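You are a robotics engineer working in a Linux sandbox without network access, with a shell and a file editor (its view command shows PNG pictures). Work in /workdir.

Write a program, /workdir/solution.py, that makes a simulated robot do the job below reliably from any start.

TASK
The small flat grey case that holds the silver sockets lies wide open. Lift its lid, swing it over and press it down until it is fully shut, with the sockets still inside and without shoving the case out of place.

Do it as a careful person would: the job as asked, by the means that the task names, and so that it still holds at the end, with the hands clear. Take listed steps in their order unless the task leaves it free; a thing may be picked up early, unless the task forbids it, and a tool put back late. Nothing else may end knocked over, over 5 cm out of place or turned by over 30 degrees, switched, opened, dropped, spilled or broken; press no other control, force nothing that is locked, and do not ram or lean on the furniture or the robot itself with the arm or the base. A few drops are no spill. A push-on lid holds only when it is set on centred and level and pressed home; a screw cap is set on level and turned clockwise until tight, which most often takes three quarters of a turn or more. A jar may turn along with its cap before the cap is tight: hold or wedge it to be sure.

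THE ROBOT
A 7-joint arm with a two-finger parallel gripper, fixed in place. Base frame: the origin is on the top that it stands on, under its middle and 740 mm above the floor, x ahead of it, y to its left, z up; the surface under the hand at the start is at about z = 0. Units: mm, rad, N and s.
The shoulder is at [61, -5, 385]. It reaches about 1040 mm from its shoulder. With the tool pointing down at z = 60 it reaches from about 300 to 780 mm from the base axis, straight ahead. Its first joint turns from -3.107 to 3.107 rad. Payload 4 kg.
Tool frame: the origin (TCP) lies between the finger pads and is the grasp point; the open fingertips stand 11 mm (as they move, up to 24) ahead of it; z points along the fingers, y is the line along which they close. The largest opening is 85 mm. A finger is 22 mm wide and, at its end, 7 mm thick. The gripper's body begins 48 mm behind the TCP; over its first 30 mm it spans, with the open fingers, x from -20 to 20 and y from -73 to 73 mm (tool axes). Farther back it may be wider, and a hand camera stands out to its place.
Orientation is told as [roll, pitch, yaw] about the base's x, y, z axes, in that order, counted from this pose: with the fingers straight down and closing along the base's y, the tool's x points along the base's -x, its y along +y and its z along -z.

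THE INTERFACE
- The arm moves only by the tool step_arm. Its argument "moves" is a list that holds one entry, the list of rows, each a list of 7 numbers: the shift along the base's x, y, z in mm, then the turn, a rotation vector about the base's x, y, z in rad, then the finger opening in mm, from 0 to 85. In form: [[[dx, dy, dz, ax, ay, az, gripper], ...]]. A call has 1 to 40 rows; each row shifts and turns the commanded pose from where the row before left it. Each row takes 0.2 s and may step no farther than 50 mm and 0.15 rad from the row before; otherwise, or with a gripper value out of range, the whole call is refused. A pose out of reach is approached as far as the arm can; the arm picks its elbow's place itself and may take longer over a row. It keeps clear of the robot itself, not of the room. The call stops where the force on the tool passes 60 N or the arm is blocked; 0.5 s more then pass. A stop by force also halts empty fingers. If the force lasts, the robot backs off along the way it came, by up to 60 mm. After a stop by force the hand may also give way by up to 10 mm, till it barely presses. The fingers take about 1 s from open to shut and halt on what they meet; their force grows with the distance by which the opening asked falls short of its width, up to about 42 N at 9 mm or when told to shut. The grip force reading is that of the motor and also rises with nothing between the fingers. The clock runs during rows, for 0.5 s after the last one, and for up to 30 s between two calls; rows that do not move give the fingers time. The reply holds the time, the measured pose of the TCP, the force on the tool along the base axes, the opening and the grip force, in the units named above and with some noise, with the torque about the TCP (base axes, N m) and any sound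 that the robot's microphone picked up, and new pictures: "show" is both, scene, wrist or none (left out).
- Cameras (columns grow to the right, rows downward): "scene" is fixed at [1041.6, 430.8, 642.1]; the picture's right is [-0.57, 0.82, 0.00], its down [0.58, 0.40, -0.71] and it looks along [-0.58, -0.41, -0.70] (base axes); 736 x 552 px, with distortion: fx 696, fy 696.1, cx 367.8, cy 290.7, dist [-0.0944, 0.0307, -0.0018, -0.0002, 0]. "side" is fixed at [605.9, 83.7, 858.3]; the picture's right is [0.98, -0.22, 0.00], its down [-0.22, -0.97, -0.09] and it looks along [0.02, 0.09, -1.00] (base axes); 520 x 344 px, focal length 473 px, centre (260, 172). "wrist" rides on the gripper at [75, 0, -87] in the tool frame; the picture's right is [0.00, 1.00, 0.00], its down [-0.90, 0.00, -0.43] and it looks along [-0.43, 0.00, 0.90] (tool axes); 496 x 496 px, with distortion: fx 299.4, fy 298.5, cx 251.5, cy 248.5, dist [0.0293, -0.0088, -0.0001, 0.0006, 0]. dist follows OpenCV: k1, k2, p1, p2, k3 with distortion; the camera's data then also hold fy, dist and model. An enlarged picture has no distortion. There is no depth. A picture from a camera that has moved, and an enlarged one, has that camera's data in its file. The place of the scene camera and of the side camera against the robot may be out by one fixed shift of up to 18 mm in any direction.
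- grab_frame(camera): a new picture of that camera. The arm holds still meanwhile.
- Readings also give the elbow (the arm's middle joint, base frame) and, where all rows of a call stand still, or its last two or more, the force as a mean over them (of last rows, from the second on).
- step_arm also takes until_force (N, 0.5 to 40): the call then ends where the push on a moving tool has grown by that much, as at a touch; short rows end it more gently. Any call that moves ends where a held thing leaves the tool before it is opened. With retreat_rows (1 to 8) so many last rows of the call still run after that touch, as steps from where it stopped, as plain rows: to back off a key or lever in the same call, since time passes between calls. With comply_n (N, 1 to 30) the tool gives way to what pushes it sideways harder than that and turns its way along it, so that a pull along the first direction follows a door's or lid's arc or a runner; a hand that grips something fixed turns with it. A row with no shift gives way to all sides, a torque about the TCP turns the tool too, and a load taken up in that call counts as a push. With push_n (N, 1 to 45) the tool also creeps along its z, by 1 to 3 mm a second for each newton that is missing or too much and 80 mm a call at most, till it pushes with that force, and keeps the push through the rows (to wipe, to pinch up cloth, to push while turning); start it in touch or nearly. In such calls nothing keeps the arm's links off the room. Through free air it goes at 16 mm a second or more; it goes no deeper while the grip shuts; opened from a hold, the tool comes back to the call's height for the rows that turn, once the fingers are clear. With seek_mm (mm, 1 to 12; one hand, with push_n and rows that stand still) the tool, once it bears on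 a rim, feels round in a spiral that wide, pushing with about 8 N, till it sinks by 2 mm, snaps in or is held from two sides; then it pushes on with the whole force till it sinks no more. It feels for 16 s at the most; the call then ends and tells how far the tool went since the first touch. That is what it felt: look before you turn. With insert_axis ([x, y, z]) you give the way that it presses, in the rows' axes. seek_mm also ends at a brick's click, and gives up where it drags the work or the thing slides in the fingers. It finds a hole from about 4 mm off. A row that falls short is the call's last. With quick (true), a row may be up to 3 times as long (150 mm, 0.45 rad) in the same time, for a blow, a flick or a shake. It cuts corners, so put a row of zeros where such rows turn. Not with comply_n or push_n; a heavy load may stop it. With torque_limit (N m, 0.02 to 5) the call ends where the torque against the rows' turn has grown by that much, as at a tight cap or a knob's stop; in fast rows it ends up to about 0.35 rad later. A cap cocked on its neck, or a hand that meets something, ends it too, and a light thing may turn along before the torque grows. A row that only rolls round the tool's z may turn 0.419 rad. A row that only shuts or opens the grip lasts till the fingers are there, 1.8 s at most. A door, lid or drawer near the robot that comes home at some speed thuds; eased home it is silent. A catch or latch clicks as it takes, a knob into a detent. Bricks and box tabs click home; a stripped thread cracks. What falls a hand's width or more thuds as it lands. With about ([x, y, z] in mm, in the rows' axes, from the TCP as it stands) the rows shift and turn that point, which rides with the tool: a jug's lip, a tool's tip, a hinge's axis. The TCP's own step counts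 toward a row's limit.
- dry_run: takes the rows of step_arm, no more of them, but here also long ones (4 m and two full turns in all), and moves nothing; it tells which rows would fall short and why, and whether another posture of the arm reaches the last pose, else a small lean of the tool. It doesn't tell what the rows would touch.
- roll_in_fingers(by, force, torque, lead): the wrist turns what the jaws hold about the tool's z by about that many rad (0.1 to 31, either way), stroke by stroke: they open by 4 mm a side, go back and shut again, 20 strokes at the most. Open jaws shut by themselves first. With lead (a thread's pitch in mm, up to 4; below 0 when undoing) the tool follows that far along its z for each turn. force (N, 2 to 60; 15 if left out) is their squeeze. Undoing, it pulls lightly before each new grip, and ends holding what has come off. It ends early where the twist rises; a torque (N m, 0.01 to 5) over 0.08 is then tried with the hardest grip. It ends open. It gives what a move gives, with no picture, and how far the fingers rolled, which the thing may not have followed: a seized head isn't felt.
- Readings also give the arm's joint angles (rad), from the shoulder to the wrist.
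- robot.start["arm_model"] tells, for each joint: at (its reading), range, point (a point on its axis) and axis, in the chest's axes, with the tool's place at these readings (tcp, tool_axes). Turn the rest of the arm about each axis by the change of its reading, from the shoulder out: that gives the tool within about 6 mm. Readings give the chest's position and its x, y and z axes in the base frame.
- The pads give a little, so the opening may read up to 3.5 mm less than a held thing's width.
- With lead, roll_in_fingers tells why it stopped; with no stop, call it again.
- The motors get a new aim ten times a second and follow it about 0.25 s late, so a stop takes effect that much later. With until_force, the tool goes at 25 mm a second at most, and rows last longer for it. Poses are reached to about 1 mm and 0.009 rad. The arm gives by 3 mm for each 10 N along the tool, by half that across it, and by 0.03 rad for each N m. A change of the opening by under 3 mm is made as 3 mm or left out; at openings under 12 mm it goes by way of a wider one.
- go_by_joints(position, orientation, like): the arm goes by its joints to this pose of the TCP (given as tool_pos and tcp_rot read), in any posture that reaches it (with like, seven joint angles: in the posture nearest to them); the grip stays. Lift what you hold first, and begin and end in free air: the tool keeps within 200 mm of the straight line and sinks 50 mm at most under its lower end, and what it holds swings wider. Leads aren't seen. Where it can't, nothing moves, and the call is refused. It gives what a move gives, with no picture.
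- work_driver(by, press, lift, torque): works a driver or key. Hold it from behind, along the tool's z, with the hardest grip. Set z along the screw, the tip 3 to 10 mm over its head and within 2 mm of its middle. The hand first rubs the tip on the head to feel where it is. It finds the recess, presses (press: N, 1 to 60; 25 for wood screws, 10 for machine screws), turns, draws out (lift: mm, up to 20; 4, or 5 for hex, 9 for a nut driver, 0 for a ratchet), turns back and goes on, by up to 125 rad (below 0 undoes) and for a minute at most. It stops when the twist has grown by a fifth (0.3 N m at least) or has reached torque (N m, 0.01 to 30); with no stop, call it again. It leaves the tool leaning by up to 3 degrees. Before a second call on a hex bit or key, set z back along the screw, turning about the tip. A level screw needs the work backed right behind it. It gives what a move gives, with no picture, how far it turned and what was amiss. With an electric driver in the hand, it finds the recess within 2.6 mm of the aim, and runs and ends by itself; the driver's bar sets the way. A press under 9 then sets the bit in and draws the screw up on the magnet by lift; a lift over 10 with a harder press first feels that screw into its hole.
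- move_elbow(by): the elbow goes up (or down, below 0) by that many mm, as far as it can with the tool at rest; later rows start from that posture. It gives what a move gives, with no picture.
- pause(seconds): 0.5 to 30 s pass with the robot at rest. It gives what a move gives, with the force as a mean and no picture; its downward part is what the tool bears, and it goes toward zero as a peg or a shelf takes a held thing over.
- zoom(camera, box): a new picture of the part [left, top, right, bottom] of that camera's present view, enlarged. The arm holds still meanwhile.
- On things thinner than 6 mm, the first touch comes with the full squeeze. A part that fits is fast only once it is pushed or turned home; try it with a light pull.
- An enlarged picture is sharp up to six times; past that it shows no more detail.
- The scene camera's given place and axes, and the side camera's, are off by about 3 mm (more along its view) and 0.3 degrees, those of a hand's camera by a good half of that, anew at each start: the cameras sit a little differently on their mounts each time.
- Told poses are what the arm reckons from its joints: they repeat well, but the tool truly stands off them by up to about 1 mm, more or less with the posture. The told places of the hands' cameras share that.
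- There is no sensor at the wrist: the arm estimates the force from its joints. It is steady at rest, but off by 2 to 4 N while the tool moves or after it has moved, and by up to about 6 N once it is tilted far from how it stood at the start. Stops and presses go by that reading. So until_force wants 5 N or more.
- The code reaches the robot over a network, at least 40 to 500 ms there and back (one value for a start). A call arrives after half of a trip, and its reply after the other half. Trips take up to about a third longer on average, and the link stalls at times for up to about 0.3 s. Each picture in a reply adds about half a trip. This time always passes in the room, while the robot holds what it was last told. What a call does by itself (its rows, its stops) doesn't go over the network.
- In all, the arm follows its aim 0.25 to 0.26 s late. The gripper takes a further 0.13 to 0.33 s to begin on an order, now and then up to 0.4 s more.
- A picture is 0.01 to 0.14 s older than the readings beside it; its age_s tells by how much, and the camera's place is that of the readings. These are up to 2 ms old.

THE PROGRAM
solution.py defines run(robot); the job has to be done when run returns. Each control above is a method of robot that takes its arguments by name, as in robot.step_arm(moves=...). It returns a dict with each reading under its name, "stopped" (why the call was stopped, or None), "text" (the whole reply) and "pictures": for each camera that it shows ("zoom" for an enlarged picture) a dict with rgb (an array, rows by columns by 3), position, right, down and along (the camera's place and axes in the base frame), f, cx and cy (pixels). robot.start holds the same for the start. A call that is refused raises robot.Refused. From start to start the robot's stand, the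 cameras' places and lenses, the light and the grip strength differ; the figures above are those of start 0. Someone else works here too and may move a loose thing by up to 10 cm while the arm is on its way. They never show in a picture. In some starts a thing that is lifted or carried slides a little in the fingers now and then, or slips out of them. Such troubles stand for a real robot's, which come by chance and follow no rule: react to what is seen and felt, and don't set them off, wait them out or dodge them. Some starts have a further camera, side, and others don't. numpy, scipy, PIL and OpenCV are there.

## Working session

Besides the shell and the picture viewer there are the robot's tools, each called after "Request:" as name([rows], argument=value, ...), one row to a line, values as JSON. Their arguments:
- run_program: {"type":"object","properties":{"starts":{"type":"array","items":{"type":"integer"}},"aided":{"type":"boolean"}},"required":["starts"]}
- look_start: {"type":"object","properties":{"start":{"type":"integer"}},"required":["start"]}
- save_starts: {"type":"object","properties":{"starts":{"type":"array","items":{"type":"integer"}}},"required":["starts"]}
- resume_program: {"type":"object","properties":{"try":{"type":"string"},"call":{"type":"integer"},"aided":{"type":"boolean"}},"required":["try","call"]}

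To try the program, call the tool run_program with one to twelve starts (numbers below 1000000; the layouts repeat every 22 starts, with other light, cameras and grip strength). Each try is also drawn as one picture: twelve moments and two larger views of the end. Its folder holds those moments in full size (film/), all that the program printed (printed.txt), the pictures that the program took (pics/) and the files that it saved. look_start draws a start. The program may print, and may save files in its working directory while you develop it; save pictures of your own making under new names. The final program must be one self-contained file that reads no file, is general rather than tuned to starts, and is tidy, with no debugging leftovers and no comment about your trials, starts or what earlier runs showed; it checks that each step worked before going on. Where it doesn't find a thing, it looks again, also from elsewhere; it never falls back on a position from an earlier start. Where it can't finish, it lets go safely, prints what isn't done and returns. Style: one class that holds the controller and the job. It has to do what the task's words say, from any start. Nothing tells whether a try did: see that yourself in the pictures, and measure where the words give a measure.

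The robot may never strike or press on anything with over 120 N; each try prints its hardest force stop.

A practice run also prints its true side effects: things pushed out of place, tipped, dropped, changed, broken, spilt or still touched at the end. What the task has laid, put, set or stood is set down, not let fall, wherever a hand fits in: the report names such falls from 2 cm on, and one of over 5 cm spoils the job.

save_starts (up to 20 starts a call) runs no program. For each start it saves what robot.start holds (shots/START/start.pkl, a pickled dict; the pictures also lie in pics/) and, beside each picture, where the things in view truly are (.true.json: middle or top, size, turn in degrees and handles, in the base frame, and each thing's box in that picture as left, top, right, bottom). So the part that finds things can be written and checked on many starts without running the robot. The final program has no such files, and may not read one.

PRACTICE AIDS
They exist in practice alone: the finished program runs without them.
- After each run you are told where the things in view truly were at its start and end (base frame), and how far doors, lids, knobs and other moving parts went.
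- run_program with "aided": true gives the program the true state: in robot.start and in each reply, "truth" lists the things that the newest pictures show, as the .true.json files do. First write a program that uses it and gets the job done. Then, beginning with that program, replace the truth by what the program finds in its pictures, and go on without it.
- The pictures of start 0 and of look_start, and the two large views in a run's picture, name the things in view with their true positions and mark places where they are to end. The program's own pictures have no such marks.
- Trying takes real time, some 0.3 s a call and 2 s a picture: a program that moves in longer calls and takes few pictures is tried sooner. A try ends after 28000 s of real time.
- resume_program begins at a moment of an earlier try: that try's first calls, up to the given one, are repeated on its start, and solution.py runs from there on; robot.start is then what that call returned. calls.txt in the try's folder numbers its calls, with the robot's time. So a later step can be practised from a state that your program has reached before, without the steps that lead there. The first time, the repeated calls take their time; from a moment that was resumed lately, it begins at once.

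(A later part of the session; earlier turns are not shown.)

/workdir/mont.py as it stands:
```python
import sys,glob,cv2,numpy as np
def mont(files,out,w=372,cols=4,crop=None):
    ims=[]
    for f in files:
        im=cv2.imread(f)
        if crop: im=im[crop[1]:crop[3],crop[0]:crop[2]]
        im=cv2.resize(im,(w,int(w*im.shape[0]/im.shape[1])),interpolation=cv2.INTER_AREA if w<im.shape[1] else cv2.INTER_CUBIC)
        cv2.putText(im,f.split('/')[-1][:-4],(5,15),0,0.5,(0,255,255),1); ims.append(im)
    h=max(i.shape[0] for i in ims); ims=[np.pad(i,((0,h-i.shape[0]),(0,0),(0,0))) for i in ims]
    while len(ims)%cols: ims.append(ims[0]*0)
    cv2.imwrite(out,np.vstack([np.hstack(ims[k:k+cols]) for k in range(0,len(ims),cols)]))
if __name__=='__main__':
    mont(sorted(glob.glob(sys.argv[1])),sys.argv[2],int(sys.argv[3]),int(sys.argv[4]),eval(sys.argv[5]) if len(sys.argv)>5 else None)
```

Request:
run_program(starts=[0,1,2,3,4,5,6,7], aided=true)

```text
start 0: the program ran to its end; ended at 25 s after 8 calls; force stops 0; side effects: none; picture: runs/005_start0/film.png
truly, at the start (base frame, mm): socket case lid middle [716.0, 159.0, 12.0], turned to 165.0 degrees (shut 0.0, open 165.0); multimeter dial middle [390.0, 286.0, 39.0], turned to -60.0 degrees (shut -60.0, open 60.0); multimeter middle [390.0, 300.0, 17.0], turned 0.0 degrees; nine-volt battery middle [250.0, 300.0, 24.0], turned 14.0 degrees; nine-volt battery middle [200.0, 310.0, 24.0], turned -21.0 degrees; 10 A cartridge fuse middle [480.0, 430.0, 5.0], turned 22.0 degrees; socket case catch middle [677.0, 150.0, 37.0], turned to -0.0 degrees (shut 0.0, open 25.0); old nail middle [216.0, 409.0, 34.0], turned -5.0 degrees; 16 A cartridge fuse middle [470.0, 490.0, 5.0], turned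 -9.0 degrees; old nail middle [163.0, 433.0, 34.0], turned -5.0 degrees
truly, at the end (base frame, mm): socket case lid middle [799.0, 159.0, 25.0], turned to 4.2 degrees (shut 0.0, open 165.0); 11 mm socket middle [785.0, 155.0, 11.0], turned -91.0 degrees; 8 mm socket middle [785.0, 131.0, 11.0], turned -91.0 degrees; 13 mm socket middle [786.0, 180.0, 12.0], turned -91.0 degrees; 12 mm socket middle [816.0, 154.0, 11.0], turned 89.0 degrees; socket case middle [802.0, 170.0, 6.0], turned 89.0 degrees; 10 mm socket middle [816.0, 130.0, 11.0], turned 89.0 degrees; 14 mm socket middle [817.0, 177.0, 12.0], turned 89.0 degrees; socket case catch middle [844.0, 149.0, 15.0], turned to -0.0 degrees (shut 0.0, open 25.0); 3 mm hex key middle [859.0, 267.0, 17.0], turned 16.0 degrees; 2.5 mm hex key middle [865.0, 267.0, 17.0], turned 16.0 degrees; 2.2 mm hex key middle [869.0, 267.0, 17.0], turned 16.0 degrees; 2 mm hex key middle [872.0, 267.0, 17.0], turned 16.0 degrees; 6 mm hex key middle [850.0, 278.0, 12.0], turned 16.0 degrees; 1.5 mm hex key middle [876.0, 268.0, 17.0], turned 16.0 degrees; hex key holder middle [853.0, 280.0, 9.0], turned 16.0 degrees
truly, parts that move: socket case lid turns from 0 (shut) to 165 (open) degrees: 165 at the start, 3.9 to 165 on the way, 4.2 at the end; multimeter dial turns from -60 (shut) to 60 (open) degrees: -60 at the start, -60 to -60 on the way, -60 at the end; socket case catch turns from 0 (shut) to 25 (open) degrees: -0 at the start, -0 to 0.9 on the way, -0 at the end
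RES top 0 45 [757.0, 162.0, 12.0]
RES pre [628.4, 149.2, 33.1] [627.8 150.   32.2] [0.6, -1.3, -1.7] None [] lid 165.0 [757.0, 162.0, 12.0]
RES touch [627.9, 149.8, 24.1] [627.8 150.   19.2] [1.3, -1.2, -0.8] stopped in row 14: the force on the tool changed by as much as was asked; the commanded pose now lies on the row's line, as far along as the tool got [] lid 165.0 [757.0, 162.0, 12.0]
RES low corner z -0.08305191657992239
RES up [628.5, 150.0, 28.1] [627.8 150.   28.2] [1.1, -0.7, -1.3] None [] lid 165.0 [757.0, 162.0, 12.0]
RES under [654.7, 150.0, 27.3] [655.3 150.   27.2] [-1.3, -0.4, -1.2] None [] lid 165.0 [757.0, 162.0, 12.0]
RES 135 [669.6, 150.1, 66.8] [669.9 150.   66.6] [-0.9, -0.9, -3.2] None [] lid 136.4 [759.0, 163.0, 12.0]
RES 85 [727.4, 149.4, 98.5] [727.6 150.   98.4] [0.5, -0.7, -1.9] None [] lid 86.4 [760.0, 163.0, 12.0]
RES 50 [773.2, 150.1, 87.4] [773.1 150.   87.3] [-0.6, -1.4, -1.7] None [] lid 3.9 [760.0, 163.0, 12.0]

start 1: the program ran to its end; ended at 23 s after 8 calls; force stops 0; side effects: none; picture: runs/005_start1/film.png
truly, at the start (base frame, mm): socket case lid middle [616.0, 159.0, 12.0], turned to 165.0 degrees (shut 0.0, open 165.0); socket case catch middle [577.0, 150.0, 37.0], turned to -0.0 degrees (shut 0.0, open 25.0); 8 mm socket middle [683.0, 130.0, 11.0], turned -90.0 degrees; 11 mm socket middle [683.0, 154.0, 11.0], turned -90.0 degrees; 10 mm socket middle [714.0, 130.0, 11.0], turned 90.0 degrees; 12 mm socket middle [714.0, 154.0, 11.0], turned 90.0 degrees; 13 mm socket middle [683.0, 178.0, 11.0], turned -90.0 degrees; socket case middle [700.0, 170.0, 6.0], turned 90.0 degrees; 14 mm socket middle [714.0, 178.0, 12.0], turned 90.0 degrees
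truly, at the end (base frame, mm): socket case lid middle [700.0, 159.0, 25.0], turned to 4.2 degrees (shut 0.0, open 165.0); 11 mm socket middle [687.0, 155.0, 11.0], turned -91.0 degrees; 8 mm socket middle [686.0, 131.0, 11.0], turned -91.0 degrees; 13 mm socket middle [687.0, 180.0, 12.0], turned -91.0 degrees; 12 mm socket middle [718.0, 154.0, 11.0], turned 89.0 degrees; socket case middle [704.0, 170.0, 6.0], turned 89.0 degrees; 10 mm socket middle [717.0, 130.0, 11.0], turned 89.0 degrees; 14 mm socket middle [718.0, 176.0, 12.0], turned 89.0 degrees; socket case catch middle [745.0, 149.0, 15.0], turned to -0.0 degrees (shut 0.0, open 25.0); 3 mm hex key middle [759.0, 267.0, 17.0], turned 16.0 degrees; 2.5 mm hex key middle [765.0, 267.0, 17.0], turned 16.0 degrees; 2.2 mm hex key middle [769.0, 267.0, 17.0], turned 16.0 degrees; 2 mm hex key middle [772.0, 267.0, 17.0], turned 16.0 degrees; 6 mm hex key middle [750.0, 278.0, 12.0], turned 16.0 degrees; 1.5 mm hex key middle [776.0, 268.0, 17.0], turned 16.0 degrees; hex key holder middle [753.0, 280.0, 9.0], turned 16.0 degrees
truly, parts that move: socket case lid turns from 0 (shut) to 165 (open) degrees: 165 at the start, 4.2 to 165 on the way, 4.2 at the end; socket case catch turns from 0 (shut) to 25 (open) degrees: -0 at the start, -0 to -0 on the way, -0 at the end; multimeter dial turns from -60 (shut) to 60 (open) degrees: -60 at the start, -60 to -60 on the way, -60 at the end
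RES top 3 45 [657.0, 162.0, 12.0]
RES pre [530.5, 150.0, 32.0] [530.8 150.   32.2] [3.5, -0.8, 3.7] None [] lid 165.0 [657.0, 162.0, 12.0]
RES touch [530.3, 150.6, 24.2] [530.8 150.   19.2] [3.6, -0.8, 4.5] stopped in row 13: the force on the tool changed by as much as was asked; the commanded pose now lies on the row's line, as far along as the tool got [] lid 165.0 [657.0, 162.0, 12.0]
RES low corner z 0.016948083420075477
RES up [531.3, 149.9, 27.6] [530.8 150.   28.2] [3.5, -0.6, 3.5] None [] lid 165.0 [657.0, 162.0, 12.0]
RES under [558.0, 149.6, 27.1] [558.3 150.   27.2] [3.5, -0.1, 2.1] None [] lid 164.8 [659.0, 162.0, 12.0]
RES 135 [572.8, 149.9, 66.6] [572.9 150.   66.6] [3.1, 0.3, 2.4] None [] lid 134.9 [661.0, 163.0, 12.0]
RES 85 [630.4, 150.0, 99.0] [630.6 150.   98.4] [3.0, -0.3, 2.3] None [] lid 85.7 [661.0, 163.0, 12.0]
RES 50 [675.8, 149.6, 87.3] [676.1 150.   87.3] [4.0, -0.4, 2.3] None [] lid 4.2 [661.0, 163.0, 12.0]

start 2: the program ran to its end; ended at 22 s after 8 calls; force stops 0; side effects: none; picture: runs/005_start2/film.png
truly, at the start (base frame, mm): socket case lid middle [666.0, 159.0, 12.0], turned to 165.0 degrees (shut 0.0, open 165.0); multimeter dial middle [340.0, 286.0, 39.0], turned to -60.0 degrees (shut -60.0, open 60.0); multimeter middle [340.0, 300.0, 17.0], turned 0.0 degrees; 10 A cartridge fuse middle [430.0, 430.0, 5.0], turned 22.0 degrees; nine-volt battery middle [200.0, 300.0, 24.0], turned 14.0 degrees; 16 A cartridge fuse middle [420.0, 490.0, 5.0], turned -9.0 degrees; old nail middle [166.0, 409.0, 34.0], turned -5.0 degrees; nine-volt battery middle [150.0, 310.0, 24.0], turned -21.0 degrees; socket case catch middle [627.0, 150.0, 37.0], turned to -0.0 degrees (shut 0.0, open 25.0); old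 nail middle [113.0, 433.0, 34.0], turned -5.0 degrees; junction box cover middle [260.0, 620.0, 41.0], turned 9.0 degrees; junction box middle [260.0, 620.0, 20.0], turned 9.0 degrees
truly, at the end (base frame, mm): socket case lid middle [745.0, 159.0, 30.0], turned to 12.0 degrees (shut 0.0, open 165.0); 11 mm socket middle [733.0, 154.0, 11.0], turned -90.0 degrees; 8 mm socket middle [733.0, 130.0, 11.0], turned -90.0 degrees; 13 mm socket middle [734.0, 179.0, 12.0], turned -90.0 degrees; 12 mm socket middle [764.0, 154.0, 11.0], turned 90.0 degrees; socket case middle [750.0, 170.0, 6.0], turned 90.0 degrees; 14 mm socket middle [764.0, 177.0, 12.0], turned 90.0 degrees; 10 mm socket middle [764.0, 130.0, 11.0], turned 90.0 degrees; socket case catch middle [791.0, 150.0, 27.0], turned to -0.0 degrees (shut 0.0, open 25.0); 3 mm hex key middle [809.0, 267.0, 17.0], turned 16.0 degrees; 2.5 mm hex key middle [815.0, 267.0, 17.0], turned 16.0 degrees; 2.2 mm hex key middle [819.0, 267.0, 17.0], turned 16.0 degrees; 2 mm hex key middle [822.0, 267.0, 17.0], turned 16.0 degrees; 6 mm hex key middle [800.0, 278.0, 12.0], turned 16.0 degrees; 1.5 mm hex key middle [826.0, 268.0, 17.0], turned 16.0 degrees; hex key holder middle [803.0, 280.0, 9.0], turned 16.0 degrees
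truly, parts that move: socket case lid turns from 0 (shut) to 165 (open) degrees: 165 at the start, 12 to 165 on the way, 12 at the end; multimeter dial turns from -60 (shut) to 60 (open) degrees: -60 at the start, -60 to -60 on the way, -60 at the end; socket case catch turns from 0 (shut) to 25 (open) degrees: -0 at the start, -0 to -0 on the way, -0 at the end
RES top -3 45 [707.0, 162.0, 12.0]
RES pre [574.5, 150.5, 32.6] [574.8 150.   32.2] [-2.6, 1.9, -1.4] None [] lid 165.0 [707.0, 162.0, 12.0]
RES touch [574.8, 150.8, 23.6] [574.8 150.   19.2] [-4.1, 1.6, -1.4] stopped in row 14: the force on the tool changed by as much as was asked; the commanded pose now lies on the row's line, as far along as the tool got [] lid 165.0 [707.0, 162.0, 12.0]
RES low corner z -0.5830519165799224
RES up [574.4, 149.9, 28.0] [574.8 150.   28.2] [-4.1, 1.8, -1.8] None [] lid 165.0 [707.0, 162.0, 12.0]
RES under [603.2, 149.7, 27.7] [602.3 150.   27.2] [-3.4, 2.5, -1.7] None [] lid 165.0 [707.0, 162.0, 12.0]
RES 135 [617.5, 149.9, 67.2] [616.9 150.   66.6] [-3.5, 1.9, -2.5] None [] lid 137.4 [708.0, 163.0, 12.0]
RES 85 [675.5, 150.3, 99.4] [674.6 150.   98.4] [-4.2, 2.5, -0.5] None [] lid 88.0 [708.0, 163.0, 12.0]
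RES 50 [721.4, 149.4, 87.5] [720.1 150.   87.3] [-4.6, 1.3, -0.3] None [] lid 24.3 [708.0, 163.0, 12.0]

start 3: the program ran to its end; ended at 21 s after 8 calls; force stops 0; side effects: none; picture: runs/005_start3/film.png
truly, at the start (base frame, mm): socket case lid middle [716.0, 159.0, 12.0], turned to 165.0 degrees (shut 0.0, open 165.0); multimeter dial middle [390.0, 286.0, 39.0], turned to -60.0 degrees (shut -60.0, open 60.0); multimeter middle [390.0, 300.0, 17.0], turned 0.0 degrees; socket case catch middle [677.0, 150.0, 37.0], turned to -0.0 degrees (shut 0.0, open 25.0); 10 A cartridge fuse middle [480.0, 430.0, 5.0], turned 22.0 degrees; nine-volt battery middle [250.0, 300.0, 24.0], turned 14.0 degrees; 13 mm socket middle [783.0, 178.0, 11.0], turned -90.0 degrees; 11 mm socket middle [783.0, 154.0, 11.0], turned -90.0 degrees; 8 mm socket middle [783.0, 130.0, 11.0], turned -90.0 degrees; nine-volt battery middle [200.0, 310.0, 24.0], turned -21.0 degrees; 16 A cartridge fuse middle [470.0, 490.0, 5.0], turned -9.0 degrees; socket case middle [800.0, 170.0, 6.0], turned 90.0 degrees; 14 mm socket middle [814.0, 178.0, 12.0], turned 90.0 degrees; 12 mm socket middle [814.0, 154.0, 11.0], turned 90.0 degrees; 10 mm socket middle [814.0, 130.0, 11.0], turned 90.0 degrees
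truly, at the end (base frame, mm): socket case lid middle [798.0, 159.0, 25.0], turned to 4.2 degrees (shut 0.0, open 165.0); 11 mm socket middle [784.0, 154.0, 11.0], turned -90.0 degrees; 12 mm socket middle [815.0, 154.0, 11.0], turned 90.0 degrees; 14 mm socket middle [815.0, 177.0, 12.0], turned 90.0 degrees; 13 mm socket middle [784.0, 180.0, 12.0], turned -90.0 degrees; 8 mm socket middle [784.0, 131.0, 11.0], turned -90.0 degrees; 10 mm socket middle [815.0, 130.0, 11.0], turned 90.0 degrees; socket case catch middle [843.0, 150.0, 15.0], turned to -0.0 degrees (shut 0.0, open 25.0); socket case middle [801.0, 170.0, 6.0], turned 90.0 degrees; 3 mm hex key middle [859.0, 267.0, 17.0], turned 16.0 degrees; 2.5 mm hex key middle [865.0, 267.0, 17.0], turned 16.0 degrees; 2.2 mm hex key middle [869.0, 267.0, 17.0], turned 16.0 degrees; 2 mm hex key middle [872.0, 267.0, 17.0], turned 16.0 degrees; 1.5 mm hex key middle [876.0, 268.0, 17.0], turned 16.0 degrees; 1.3 mm hex key middle [879.0, 268.0, 17.0], turned 16.0 degrees; 2.1 mm hex key middle [896.0, 248.0, 4.0], turned -80.0 degrees
truly, parts that move: socket case lid turns from 0 (shut) to 165 (open) degrees: 165 at the start, 4.2 to 165 on the way, 4.2 at the end; multimeter dial turns from -60 (shut) to 60 (open) degrees: -60 at the start, -60 to -60 on the way, -60 at the end; socket case catch turns from 0 (shut) to 25 (open) degrees: -0 at the start, -0 to -0 on the way, -0 at the end
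RES side 0 45 [757.0, 162.0, 12.0]
RES pre [655.8, 158.0, 45.6] [655.2 158.   45.1] [-0.7, 2.7, 0.1] None [] lid 165.0 [757.0, 162.0, 12.0]
RES touch [655.7, 157.7, 36.4] [655.2 158.   32.1] [-0.8, 2.9, 1.1] stopped in row 13: the force on the tool changed by as much as was asked; the commanded pose now lies on the row's line, as far along as the tool got [] lid 165.0 [757.0, 162.0, 12.0]
RES low corner z -0.7231060122937425
RES up [654.9, 158.2, 40.6] [655.2 158.   41.1] [-0.7, 2.8, 1.4] None [] lid 165.0 [757.0, 162.0, 12.0]
RES under [689.7, 158.1, 40.1] [689.5 158.   40.1] [0.7, 2.8, -0.8] None [] lid 165.0 [757.0, 162.0, 12.0]
RES 135 [702.3, 158.9, 85.6] [702.2 158.   85.2] [0.0, 2.0, -0.5] None [] lid 133.7 [758.0, 163.0, 12.0]
RES 85 [754.3, 158.0, 114.6] [754.3 158.  115. ] [0.3, 2.7, 0.6] None [] lid 84.5 [758.0, 163.0, 12.0]
RES 50 [795.7, 158.1, 104.8] [796.  158.  105.5] [-1.6, 2.0, -0.5] None [] lid 4.2 [758.0, 163.0, 12.0]

start 4: the program ran to its end; ended at 25 s after 8 calls; force stops 0; side effects: none; picture: runs/005_start4/film.png
truly, at the start (base frame, mm): socket case lid middle [616.0, 159.0, 12.0], turned to 165.0 degrees (shut 0.0, open 165.0); socket case catch middle [577.0, 150.0, 37.0], turned to -0.0 degrees (shut 0.0, open 25.0); 8 mm socket middle [683.0, 130.0, 11.0], turned -90.0 degrees; 11 mm socket middle [683.0, 154.0, 11.0], turned -90.0 degrees; 10 mm socket middle [714.0, 130.0, 11.0], turned 90.0 degrees; 12 mm socket middle [714.0, 154.0, 11.0], turned 90.0 degrees; 13 mm socket middle [683.0, 178.0, 11.0], turned -90.0 degrees; socket case middle [700.0, 170.0, 6.0], turned 90.0 degrees; 14 mm socket middle [714.0, 178.0, 12.0], turned 90.0 degrees; 3 mm hex key middle [759.0, 267.0, 17.0], turned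 16.0 degrees; 2.5 mm hex key middle [765.0, 267.0, 17.0], turned 16.0 degrees; 2.2 mm hex key middle [769.0, 267.0, 17.0], turned 16.0 degrees; 2 mm hex key middle [772.0, 267.0, 17.0], turned 16.0 degrees; 6 mm hex key middle [750.0, 278.0, 12.0], turned 16.0 degrees; 2.1 mm hex key middle [796.0, 248.0, 4.0], turned -80.0 degrees; 1.5 mm hex key middle [776.0, 268.0, 17.0], turned 16.0 degrees
truly, at the end (base frame, mm): socket case lid middle [697.0, 159.0, 25.0], turned to 4.2 degrees (shut 0.0, open 165.0); 12 mm socket middle [715.0, 154.0, 11.0], turned 90.0 degrees; 11 mm socket middle [684.0, 154.0, 11.0], turned -90.0 degrees; 14 mm socket middle [715.0, 177.0, 12.0], turned 90.0 degrees; 13 mm socket middle [684.0, 179.0, 12.0], turned -90.0 degrees; 10 mm socket middle [715.0, 130.0, 11.0], turned 90.0 degrees; 8 mm socket middle [684.0, 130.0, 11.0], turned -90.0 degrees; socket case catch middle [742.0, 150.0, 15.0], turned to -0.0 degrees (shut 0.0, open 25.0); socket case middle [700.0, 170.0, 6.0], turned 90.0 degrees; 3 mm hex key middle [759.0, 267.0, 17.0], turned 16.0 degrees; 2.5 mm hex key middle [765.0, 267.0, 17.0], turned 16.0 degrees; 2.2 mm hex key middle [769.0, 267.0, 17.0], turned 16.0 degrees; 2 mm hex key middle [772.0, 267.0, 17.0], turned 16.0 degrees; 1.5 mm hex key middle [776.0, 268.0, 17.0], turned 16.0 degrees; 1.3 mm hex key middle [779.0, 268.0, 17.0], turned 16.0 degrees; 2.1 mm hex key middle [796.0, 248.0, 4.0], turned -80.0 degrees
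truly, parts that move: socket case lid turns from 0 (shut) to 165 (open) degrees: 165 at the start, 4.2 to 165 on the way, 4.2 at the end; socket case catch turns from 0 (shut) to 25 (open) degrees: -0 at the start, -0 to -0 on the way, -0 at the end
RES side 4 45 [657.0, 162.0, 12.0]
RES pre [559.1, 157.8, 45.1] [559.2 158.   45.1] [-2.2, 1.1, 0.3] None [] lid 165.0 [657.0, 162.0, 12.0]
RES touch [559.2, 157.8, 36.4] [559.2 158.   32.1] [-1.7, 0.8, 1.2] stopped in row 13: the force on the tool changed by as much as was asked; the commanded pose now lies on the row's line, as far along as the tool got [] lid 165.0 [657.0, 162.0, 12.0]
RES low corner z -0.7231060122937425
RES up [558.9, 157.9, 40.4] [559.2 158.   41.1] [-2.7, 0.3, -0.1] None [] lid 165.0 [657.0, 162.0, 12.0]
RES under [593.7, 158.6, 40.9] [593.5 158.   40.1] [-3.5, 1.3, 1.0] None [] lid 165.0 [657.0, 162.0, 12.0]
RES 135 [606.1, 158.4, 86.1] [606.2 158.   85.2] [-3.1, 0.2, -1.2] None [] lid 131.1 [658.0, 162.0, 12.0]
RES 85 [657.7, 158.0, 115.9] [658.3 158.  115. ] [-3.1, 0.8, 1.1] None [] lid 82.0 [658.0, 162.0, 12.0]
RES 50 [698.8, 158.7, 106.0] [700.  158.  105.5] [-3.5, 1.6, 0.7] None [] lid 4.2 [658.0, 162.0, 12.0]

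start 5: the program ran to its end; ended at 25 s after 8 calls; force stops 0; side effects: none; picture: runs/005_start5/film.png
truly, at the start (base frame, mm): socket case lid middle [666.0, 159.0, 12.0], turned to 165.0 degrees (shut 0.0, open 165.0); socket case catch middle [627.0, 150.0, 37.0], turned to -0.0 degrees (shut 0.0, open 25.0)
truly, at the end (base frame, mm): socket case lid middle [748.0, 159.0, 25.0], turned to 4.2 degrees (shut 0.0, open 165.0); 11 mm socket middle [734.0, 154.0, 11.0], turned -90.0 degrees; 13 mm socket middle [734.0, 179.0, 12.0], turned -90.0 degrees; 12 mm socket middle [765.0, 154.0, 11.0], turned 90.0 degrees; 14 mm socket middle [765.0, 177.0, 12.0], turned 90.0 degrees; 8 mm socket middle [734.0, 130.0, 11.0], turned -90.0 degrees; 10 mm socket middle [765.0, 130.0, 11.0], turned 90.0 degrees; socket case middle [751.0, 170.0, 6.0], turned 90.0 degrees; socket case catch middle [793.0, 150.0, 15.0], turned to -0.0 degrees (shut 0.0, open 25.0); 3 mm hex key middle [809.0, 267.0, 17.0], turned 16.0 degrees; 2.5 mm hex key middle [815.0, 267.0, 17.0], turned 16.0 degrees; 2.2 mm hex key middle [819.0, 267.0, 17.0], turned 16.0 degrees; 2 mm hex key middle [822.0, 267.0, 17.0], turned 16.0 degrees; 1.5 mm hex key middle [826.0, 268.0, 17.0], turned 16.0 degrees; 1.3 mm hex key middle [829.0, 268.0, 17.0], turned 16.0 degrees; 6 mm hex key middle [800.0, 278.0, 12.0], turned 16.0 degrees
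truly, parts that move: socket case lid turns from 0 (shut) to 165 (open) degrees: 165 at the start, 4.2 to 165 on the way, 4.2 at the end; socket case catch turns from 0 (shut) to 25 (open) degrees: -0 at the start, -0 to -0 on the way, -0 at the end
RES side -4 45 [707.0, 162.0, 12.0]
RES pre [601.8, 158.0, 44.9] [601.2 158.   45.1] [0.2, 0.9, -0.1] None [] lid 165.0 [707.0, 162.0, 12.0]
RES touch [600.7, 158.3, 36.3] [601.2 158.   32.1] [-0.6, 1.8, 0.9] stopped in row 12: the force on the tool changed by as much as was asked; the commanded pose now lies on the row's line, as far along as the tool got [] lid 165.0 [707.0, 162.0, 12.0]
RES low corner z -0.8231060122937439
RES up [601.4, 157.5, 40.5] [601.2 158.   41.1] [-0.5, 1.1, -0.1] None [] lid 165.0 [707.0, 162.0, 12.0]
RES under [635.9, 158.3, 40.4] [635.5 158.   40.1] [-0.1, 1.2, -0.6] None [] lid 165.0 [707.0, 162.0, 12.0]
RES 135 [648.6, 157.9, 85.8] [648.2 158.   85.2] [-1.6, 0.9, -1.1] None [] lid 135.3 [708.0, 162.0, 12.0]
RES 85 [701.0, 158.5, 115.3] [700.3 158.  115. ] [0.4, 0.1, -0.8] None [] lid 87.0 [708.0, 162.0, 12.0]
RES 50 [742.6, 158.6, 105.6] [742.  158.  105.5] [-1.4, 0.1, -1.1] None [] lid 4.2 [708.0, 162.0, 12.0]

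start 6: the program ran to its end; ended at 21 s after 8 calls; force stops 0; side effects: none; picture: runs/005_start6/film.png
truly, at the start (base frame, mm): socket case lid middle [716.0, 159.0, 12.0], turned to 165.0 degrees (shut 0.0, open 165.0); old nail middle [216.0, 409.0, 34.0], turned -5.0 degrees; nine-volt battery middle [250.0, 300.0, 24.0], turned 14.0 degrees; multimeter dial middle [390.0, 286.0, 39.0], turned to -60.0 degrees (shut -60.0, open 60.0); nine-volt battery middle [200.0, 310.0, 24.0], turned -21.0 degrees; old nail middle [163.0, 433.0, 34.0], turned -5.0 degrees; multimeter middle [390.0, 300.0, 17.0], turned 0.0 degrees; pine batten middle [100.0, 430.0, 15.0], turned -5.0 degrees; slotted screw middle [268.0, 613.0, 41.0], turned 9.0 degrees; 10 A cartridge fuse middle [480.0, 430.0, 5.0], turned 22.0 degrees; junction box cover middle [310.0, 620.0, 41.0], turned 9.0 degrees; cross-head screw middle [50.0, 434.0, 29.0], turned -5.0 degrees; 16 A cartridge fuse middle [470.0, 490.0, 5.0], turned -9.0 degrees; slotted screw middle [352.0, 627.0, 41.0], turned 9.0 degrees; junction box middle [310.0, 620.0, 20.0], turned 9.0 degrees; mending plate middle [20.0, 437.0, 31.0], turned -5.0 degrees
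truly, at the end (base frame, mm): socket case lid middle [799.0, 159.0, 25.0], turned to 4.2 degrees (shut 0.0, open 165.0); 11 mm socket middle [785.0, 155.0, 11.0], turned -91.0 degrees; 8 mm socket middle [785.0, 131.0, 11.0], turned -91.0 degrees; 13 mm socket middle [786.0, 180.0, 12.0], turned -91.0 degrees; 12 mm socket middle [816.0, 154.0, 11.0], turned 89.0 degrees; 10 mm socket middle [816.0, 130.0, 11.0], turned 89.0 degrees; socket case middle [803.0, 170.0, 6.0], turned 89.0 degrees; 14 mm socket middle [817.0, 177.0, 12.0], turned 89.0 degrees; socket case catch middle [844.0, 149.0, 15.0], turned to -0.0 degrees (shut 0.0, open 25.0); 3 mm hex key middle [859.0, 267.0, 17.0], turned 16.0 degrees; 2.5 mm hex key middle [865.0, 267.0, 17.0], turned 16.0 degrees; 2.2 mm hex key middle [869.0, 267.0, 17.0], turned 16.0 degrees; 2 mm hex key middle [872.0, 267.0, 17.0], turned 16.0 degrees; 6 mm hex key middle [850.0, 278.0, 12.0], turned 16.0 degrees; 1.5 mm hex key middle [876.0, 268.0, 17.0], turned 16.0 degrees; hex key holder middle [853.0, 280.0, 9.0], turned 16.0 degrees
truly, parts that move: socket case lid turns from 0 (shut) to 165 (open) degrees: 165 at the start, 4.2 to 165 on the way, 4.2 at the end; multimeter dial turns from -60 (shut) to 60 (open) degrees: -60 at the start, -60 to -60 on the way, -60 at the end; socket case catch turns from 0 (shut) to 25 (open) degrees: -0 at the start, -0 to -0 on the way, -0 at the end
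RES top 0 35 [757.0, 162.0, 12.0]
RES pre [630.5, 150.1, 33.9] [629.7 150.   33.3] [-0.2, 0.9, -0.6] None [] lid 165.0 [757.0, 162.0, 12.0]
RES touch [630.3, 150.5, 25.6] [629.7 150.   20.3] [-0.2, 0.7, 0.0] stopped in row 10: the force on the tool changed by as much as was asked; the commanded pose now lies on the row's line, as far along as the tool got [] lid 165.0 [757.0, 162.0, 12.0]
RES low corner z 0.28633177263388454
RES up [629.5, 150.4, 29.7] [629.7 150.   29.3] [-0.2, 1.0, 0.1] None [] lid 165.0 [757.0, 162.0, 12.0]
RES under [656.8, 149.8, 28.1] [657.2 150.   28.3] [0.1, 0.3, 0.4] None [] lid 165.0 [757.0, 162.0, 12.0]
RES 135 [672.3, 149.2, 71.0] [671.7 150.   70.7] [0.1, 0.4, -0.4] None [] lid 136.2 [760.0, 163.0, 12.0]
RES 85 [729.1, 149.7, 101.7] [729.4 150.  102.4] [-1.4, 2.2, 0.2] None [] lid 86.4 [760.0, 163.0, 12.0]
RES 50 [775.1, 149.7, 91.4] [775.  150.   91.4] [-0.3, 0.7, -0.4] None [] lid 6.5 [760.0, 163.0, 12.0]

start 7: the program ran to its end; ended at 22 s after 8 calls; force stops 0; side effects: none; picture: runs/005_start7/film.png
truly, at the start (base frame, mm): socket case lid middle [616.0, 159.0, 12.0], turned to 165.0 degrees (shut 0.0, open 165.0)
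truly, at the end (base frame, mm): socket case lid middle [700.0, 159.0, 25.0], turned to 4.2 degrees (shut 0.0, open 165.0); 11 mm socket middle [686.0, 155.0, 11.0], turned -91.0 degrees; 8 mm socket middle [685.0, 131.0, 11.0], turned -91.0 degrees; 13 mm socket middle [686.0, 180.0, 12.0], turned -91.0 degrees; 12 mm socket middle [717.0, 154.0, 11.0], turned 89.0 degrees; 10 mm socket middle [716.0, 130.0, 11.0], turned 89.0 degrees; 14 mm socket middle [717.0, 176.0, 12.0], turned 89.0 degrees; socket case middle [703.0, 170.0, 6.0], turned 89.0 degrees; socket case catch middle [745.0, 149.0, 15.0], turned to -0.0 degrees (shut 0.0, open 25.0); 3 mm hex key middle [759.0, 267.0, 17.0], turned 16.0 degrees; 2.5 mm hex key middle [765.0, 267.0, 17.0], turned 16.0 degrees; 2.2 mm hex key middle [769.0, 267.0, 17.0], turned 16.0 degrees; 2 mm hex key middle [772.0, 267.0, 17.0], turned 16.0 degrees; 6 mm hex key middle [750.0, 278.0, 12.0], turned 16.0 degrees; 1.5 mm hex key middle [776.0, 268.0, 17.0], turned 16.0 degrees; hex key holder middle [753.0, 280.0, 9.0], turned 16.0 degrees
truly, parts that move: socket case lid turns from 0 (shut) to 165 (open) degrees: 165 at the start, 4.2 to 165 on the way, 4.2 at the end; socket case catch turns from 0 (shut) to 25 (open) degrees: -0 at the start, -0 to -0 on the way, -0 at the end; multimeter dial turns from -60 (shut) to 60 (open) degrees: -60 at the start, -60 to -60 on the way, -60 at the end
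RES top 3 35 [657.0, 162.0, 12.0]
RES pre [533.1, 149.5, 32.9] [532.7 150.   33.3] [2.9, -1.1, 1.4] None [] lid 165.0 [657.0, 162.0, 12.0]
RES touch [532.8, 149.2, 25.7] [532.7 150.   20.3] [0.7, -1.5, 2.6] stopped in row 11: the force on the tool changed by as much as was asked; the commanded pose now lies on the row's line, as far along as the tool got [] lid 165.0 [657.0, 162.0, 12.0]
RES low corner z 0.3863317726338824
RES up [532.7, 150.3, 29.0] [532.7 150.   29.3] [0.4, -0.2, 0.2] None [] lid 165.0 [657.0, 162.0, 12.0]
RES under [560.5, 150.4, 28.2] [560.2 150.   28.3] [0.5, -1.1, 1.2] None [] lid 165.0 [659.0, 162.0, 12.0]
RES 135 [575.4, 149.4, 71.3] [574.7 150.   70.7] [-0.9, -0.6, 0.2] None [] lid 133.9 [660.0, 163.0, 12.0]
RES 85 [633.7, 149.3, 102.6] [632.4 150.  102.4] [0.0, 1.1, 1.1] None [] lid 83.9 [660.0, 163.0, 12.0]
RES 50 [678.7, 149.3, 91.2] [678.  150.   91.4] [1.1, 0.1, 1.1] None [] lid 4.2 [660.0, 163.0, 12.0]
```

```bash
cd /workdir; python3 -c "
from mont import mont
import glob
mont(sorted(glob.glob('runs/005_start3/pics/*wrist.png'))[1:]+sorted(glob.glob('runs/005_start4/film/*'))[5:9],'pics/m.png',380,4)"; ls runs/005_start4/film; grep -h -i "heard" runs/00[45]*/printed.txt | cut -c1-150
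```

```text
00_0s.png
01_0s.png
02_8s.png
03_8s.png
04_14s.png
05_14s.png
06_19s.png
07_19s.png
08_25s.png
09_25s.png
10_25s.png
11_25s.png
press [767.0, 150.4, 49.6] [766.  150.   45.8] [-4.7, 2.1, 3.2] None ['heard: click'] lid -0.0 [715.0, 163.0, 12.0] catch -0.0
```

View /workdir/pics/m.png

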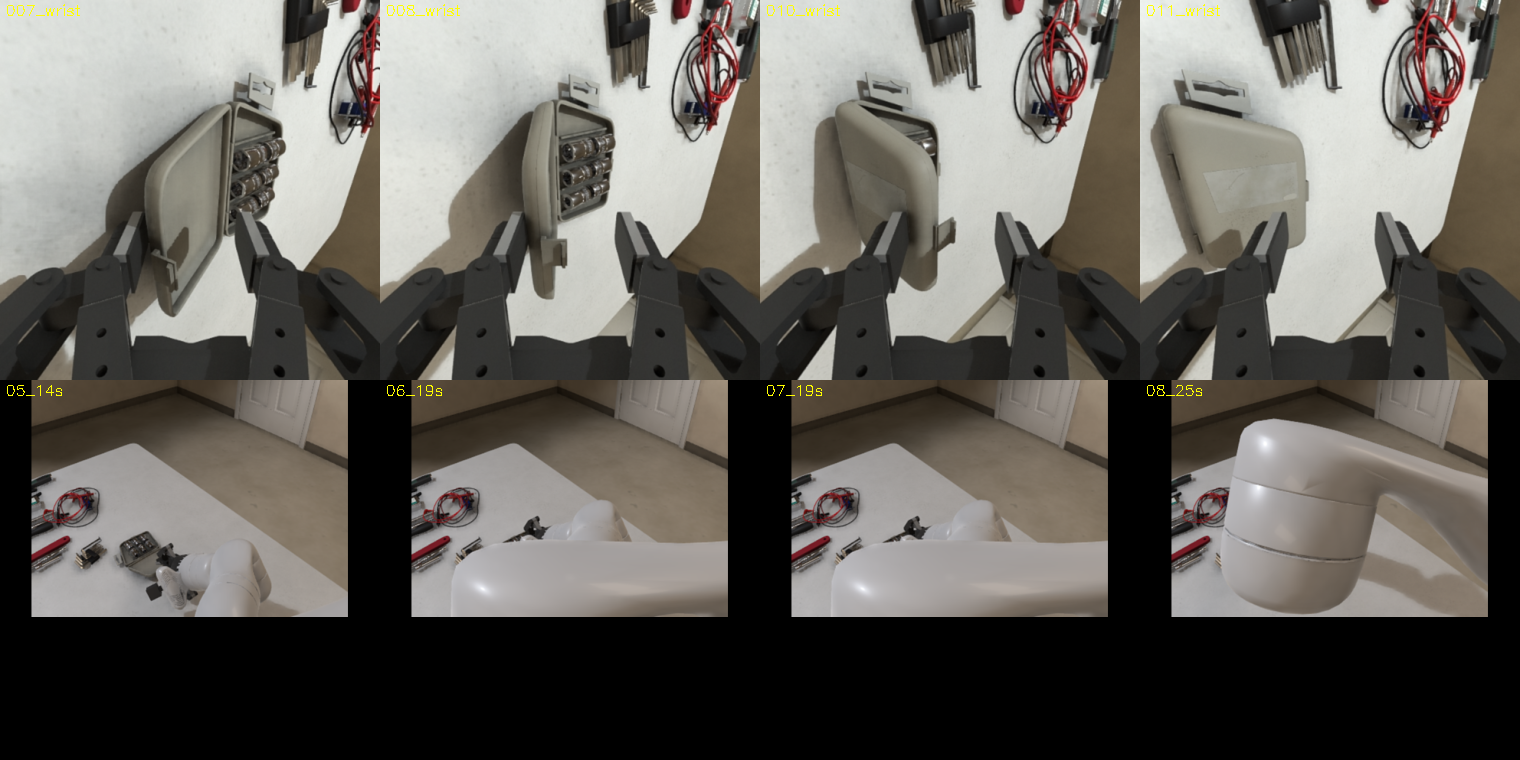

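```bash
cd /workdir; cat > aided.py <<'EOF'
import numpy as np, pickle
from scipy.spatial.transform import Rotation as Rot
R0=np.diag([-1.,1,-1])
Z=np.array([0,0,1.])
def run(robot):
    st=robot.start
    lid=[o for o in st['truth'] if o['name']=='socket case lid'][0]
    H=np.array(lid['pivot'])+[0,-12,0]
    u=np.array([1.,0,0]); v=np.cross(Z,u)
    S={}; data=[]
    def rows_to(p,R,g,step=35):
        d=np.array(p)-S['p']; rv=Rot.from_matrix(R@S['R'].T).as_rotvec()
        n=int(max(np.ceil(np.linalg.norm(d)/step),np.ceil(np.linalg.norm(rv)/0.12),1))
        S['p']=np.array(p,float);S['R']=R
        return [list(map(float,[*(d/n),*(rv/n),g]))]*n
    def look(tag):
        r=robot.grab_frame(camera='wrist')
        t={o['name']:o for o in r.get('truth',[])}
        data.append((tag,r['pictures']['wrist'],t.get('socket case lid'),t.get('socket case catch'),t.get('socket case')))
    def heard(r): return [l for l in r['text'].split('\n') if 'hear' in l]
    def att(phid):
        phi=np.radians(phid)
        z=np.sin(phi)*u-np.cos(phi)*Z; up=np.cos(phi)*u+np.sin(phi)*Z
        return np.column_stack([np.cross(up,z),up,z])
    def view(R,target,dist):
        return target-dist*(R@np.array([-0.17,0,0.985]))-R@np.array([75,0,-87.])
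    Rs=att(25); Rw=att(45); g=70
    off=Rw@np.array([0,-35,15.5])
    r=robot.go_by_joints(position=list(view(Rs,H,340)),orientation=list(Rot.from_matrix(Rs@R0.T).as_euler('xyz')))
    j0=r['joint angles']
    S['p']=np.array(r['tool_pos']);S['R']=Rot.from_euler('xyz',r['tcp_rot']).as_matrix()@R0
    look('survey')
    def pt(th,rad,n,b=8):
        th=np.radians(th)
        e=np.cos(th)*u+np.sin(th)*Z; nn=-np.sin(th)*u+np.cos(th)*Z
        return H+rad*e+n*nn+b*v
    E=pt(165,70,21)
    d=robot.dry_run(moves=[[[*map(float,E-off-S['p']),0,-0.35,0,70],[900,0,0,0,0,0,70]]])
    pickle.dump(d,open('dry.pkl','wb'))
    r=robot.step_arm(moves=[rows_to(E-34*u+60*Z-off,Rw,g)]); look('hover')
    r=robot.step_arm(moves=[rows_to(E-34*u-off,Rw,g,6)],until_force=8); look('pre')
    j1=r['joint angles']
    rows=rows_to(E-off,Rw,g,6)
    for th in np.linspace(165,125,11): rows+=rows_to(pt(th,70,13.5)-off,Rw,g,10)
    r=robot.step_arm(moves=[rows]); look('mid')
    rows=[]
    for th in np.linspace(125,45,21)[1:]: rows+=rows_to(pt(th,70,13.5)-off,Rw,g,10)
    r=robot.step_arm(moves=[rows]); h1=heard(r)
    V=view(Rw,H+42*u+10*v,215)
    r=robot.step_arm(moves=[rows_to(V,Rw,g,25)]); h1+=heard(r); look('rest')
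    offc=Rw@np.array([0,-7,24.])
    r=robot.step_arm(moves=[rows_to(pt(0,68,27,2)-offc,Rw,0,20)+[[0,0,0,0,0,0,0]]*3])
    r=robot.step_arm(moves=[rows_to(pt(0,68,4,2)-offc,Rw,0,1)],until_force=15)
    print(j0,j1,h1,'press',np.round(np.array(r['tool_pos'])+offc,1),r['force'],heard(r),r['stopped'])
    pickle.dump(r,open('press.pkl','wb'))
    S['p']=np.array(r['tool_pos'])
    r=robot.step_arm(moves=[rows_to(S['p']+30*Z,Rw,0,8)+rows_to(V,Rw,g,25)+[[0,0,0,0,0,0,g]]*2]); look('shut')
    Rq=Rot.from_euler('z',1.0).as_matrix()@att(52)
    r=robot.step_arm(moves=[rows_to(view(Rq,H+42*u+10*v,215),Rq,g,25)]); look('shutside')
    r=robot.step_arm(moves=[rows_to(view(Rs,H,340),Rs,g,35)]); look('shutsurvey')
    pickle.dump(data,open('data.pkl','wb'))
EOF
cp aided.py solution.py
```

```text
(no output)
```

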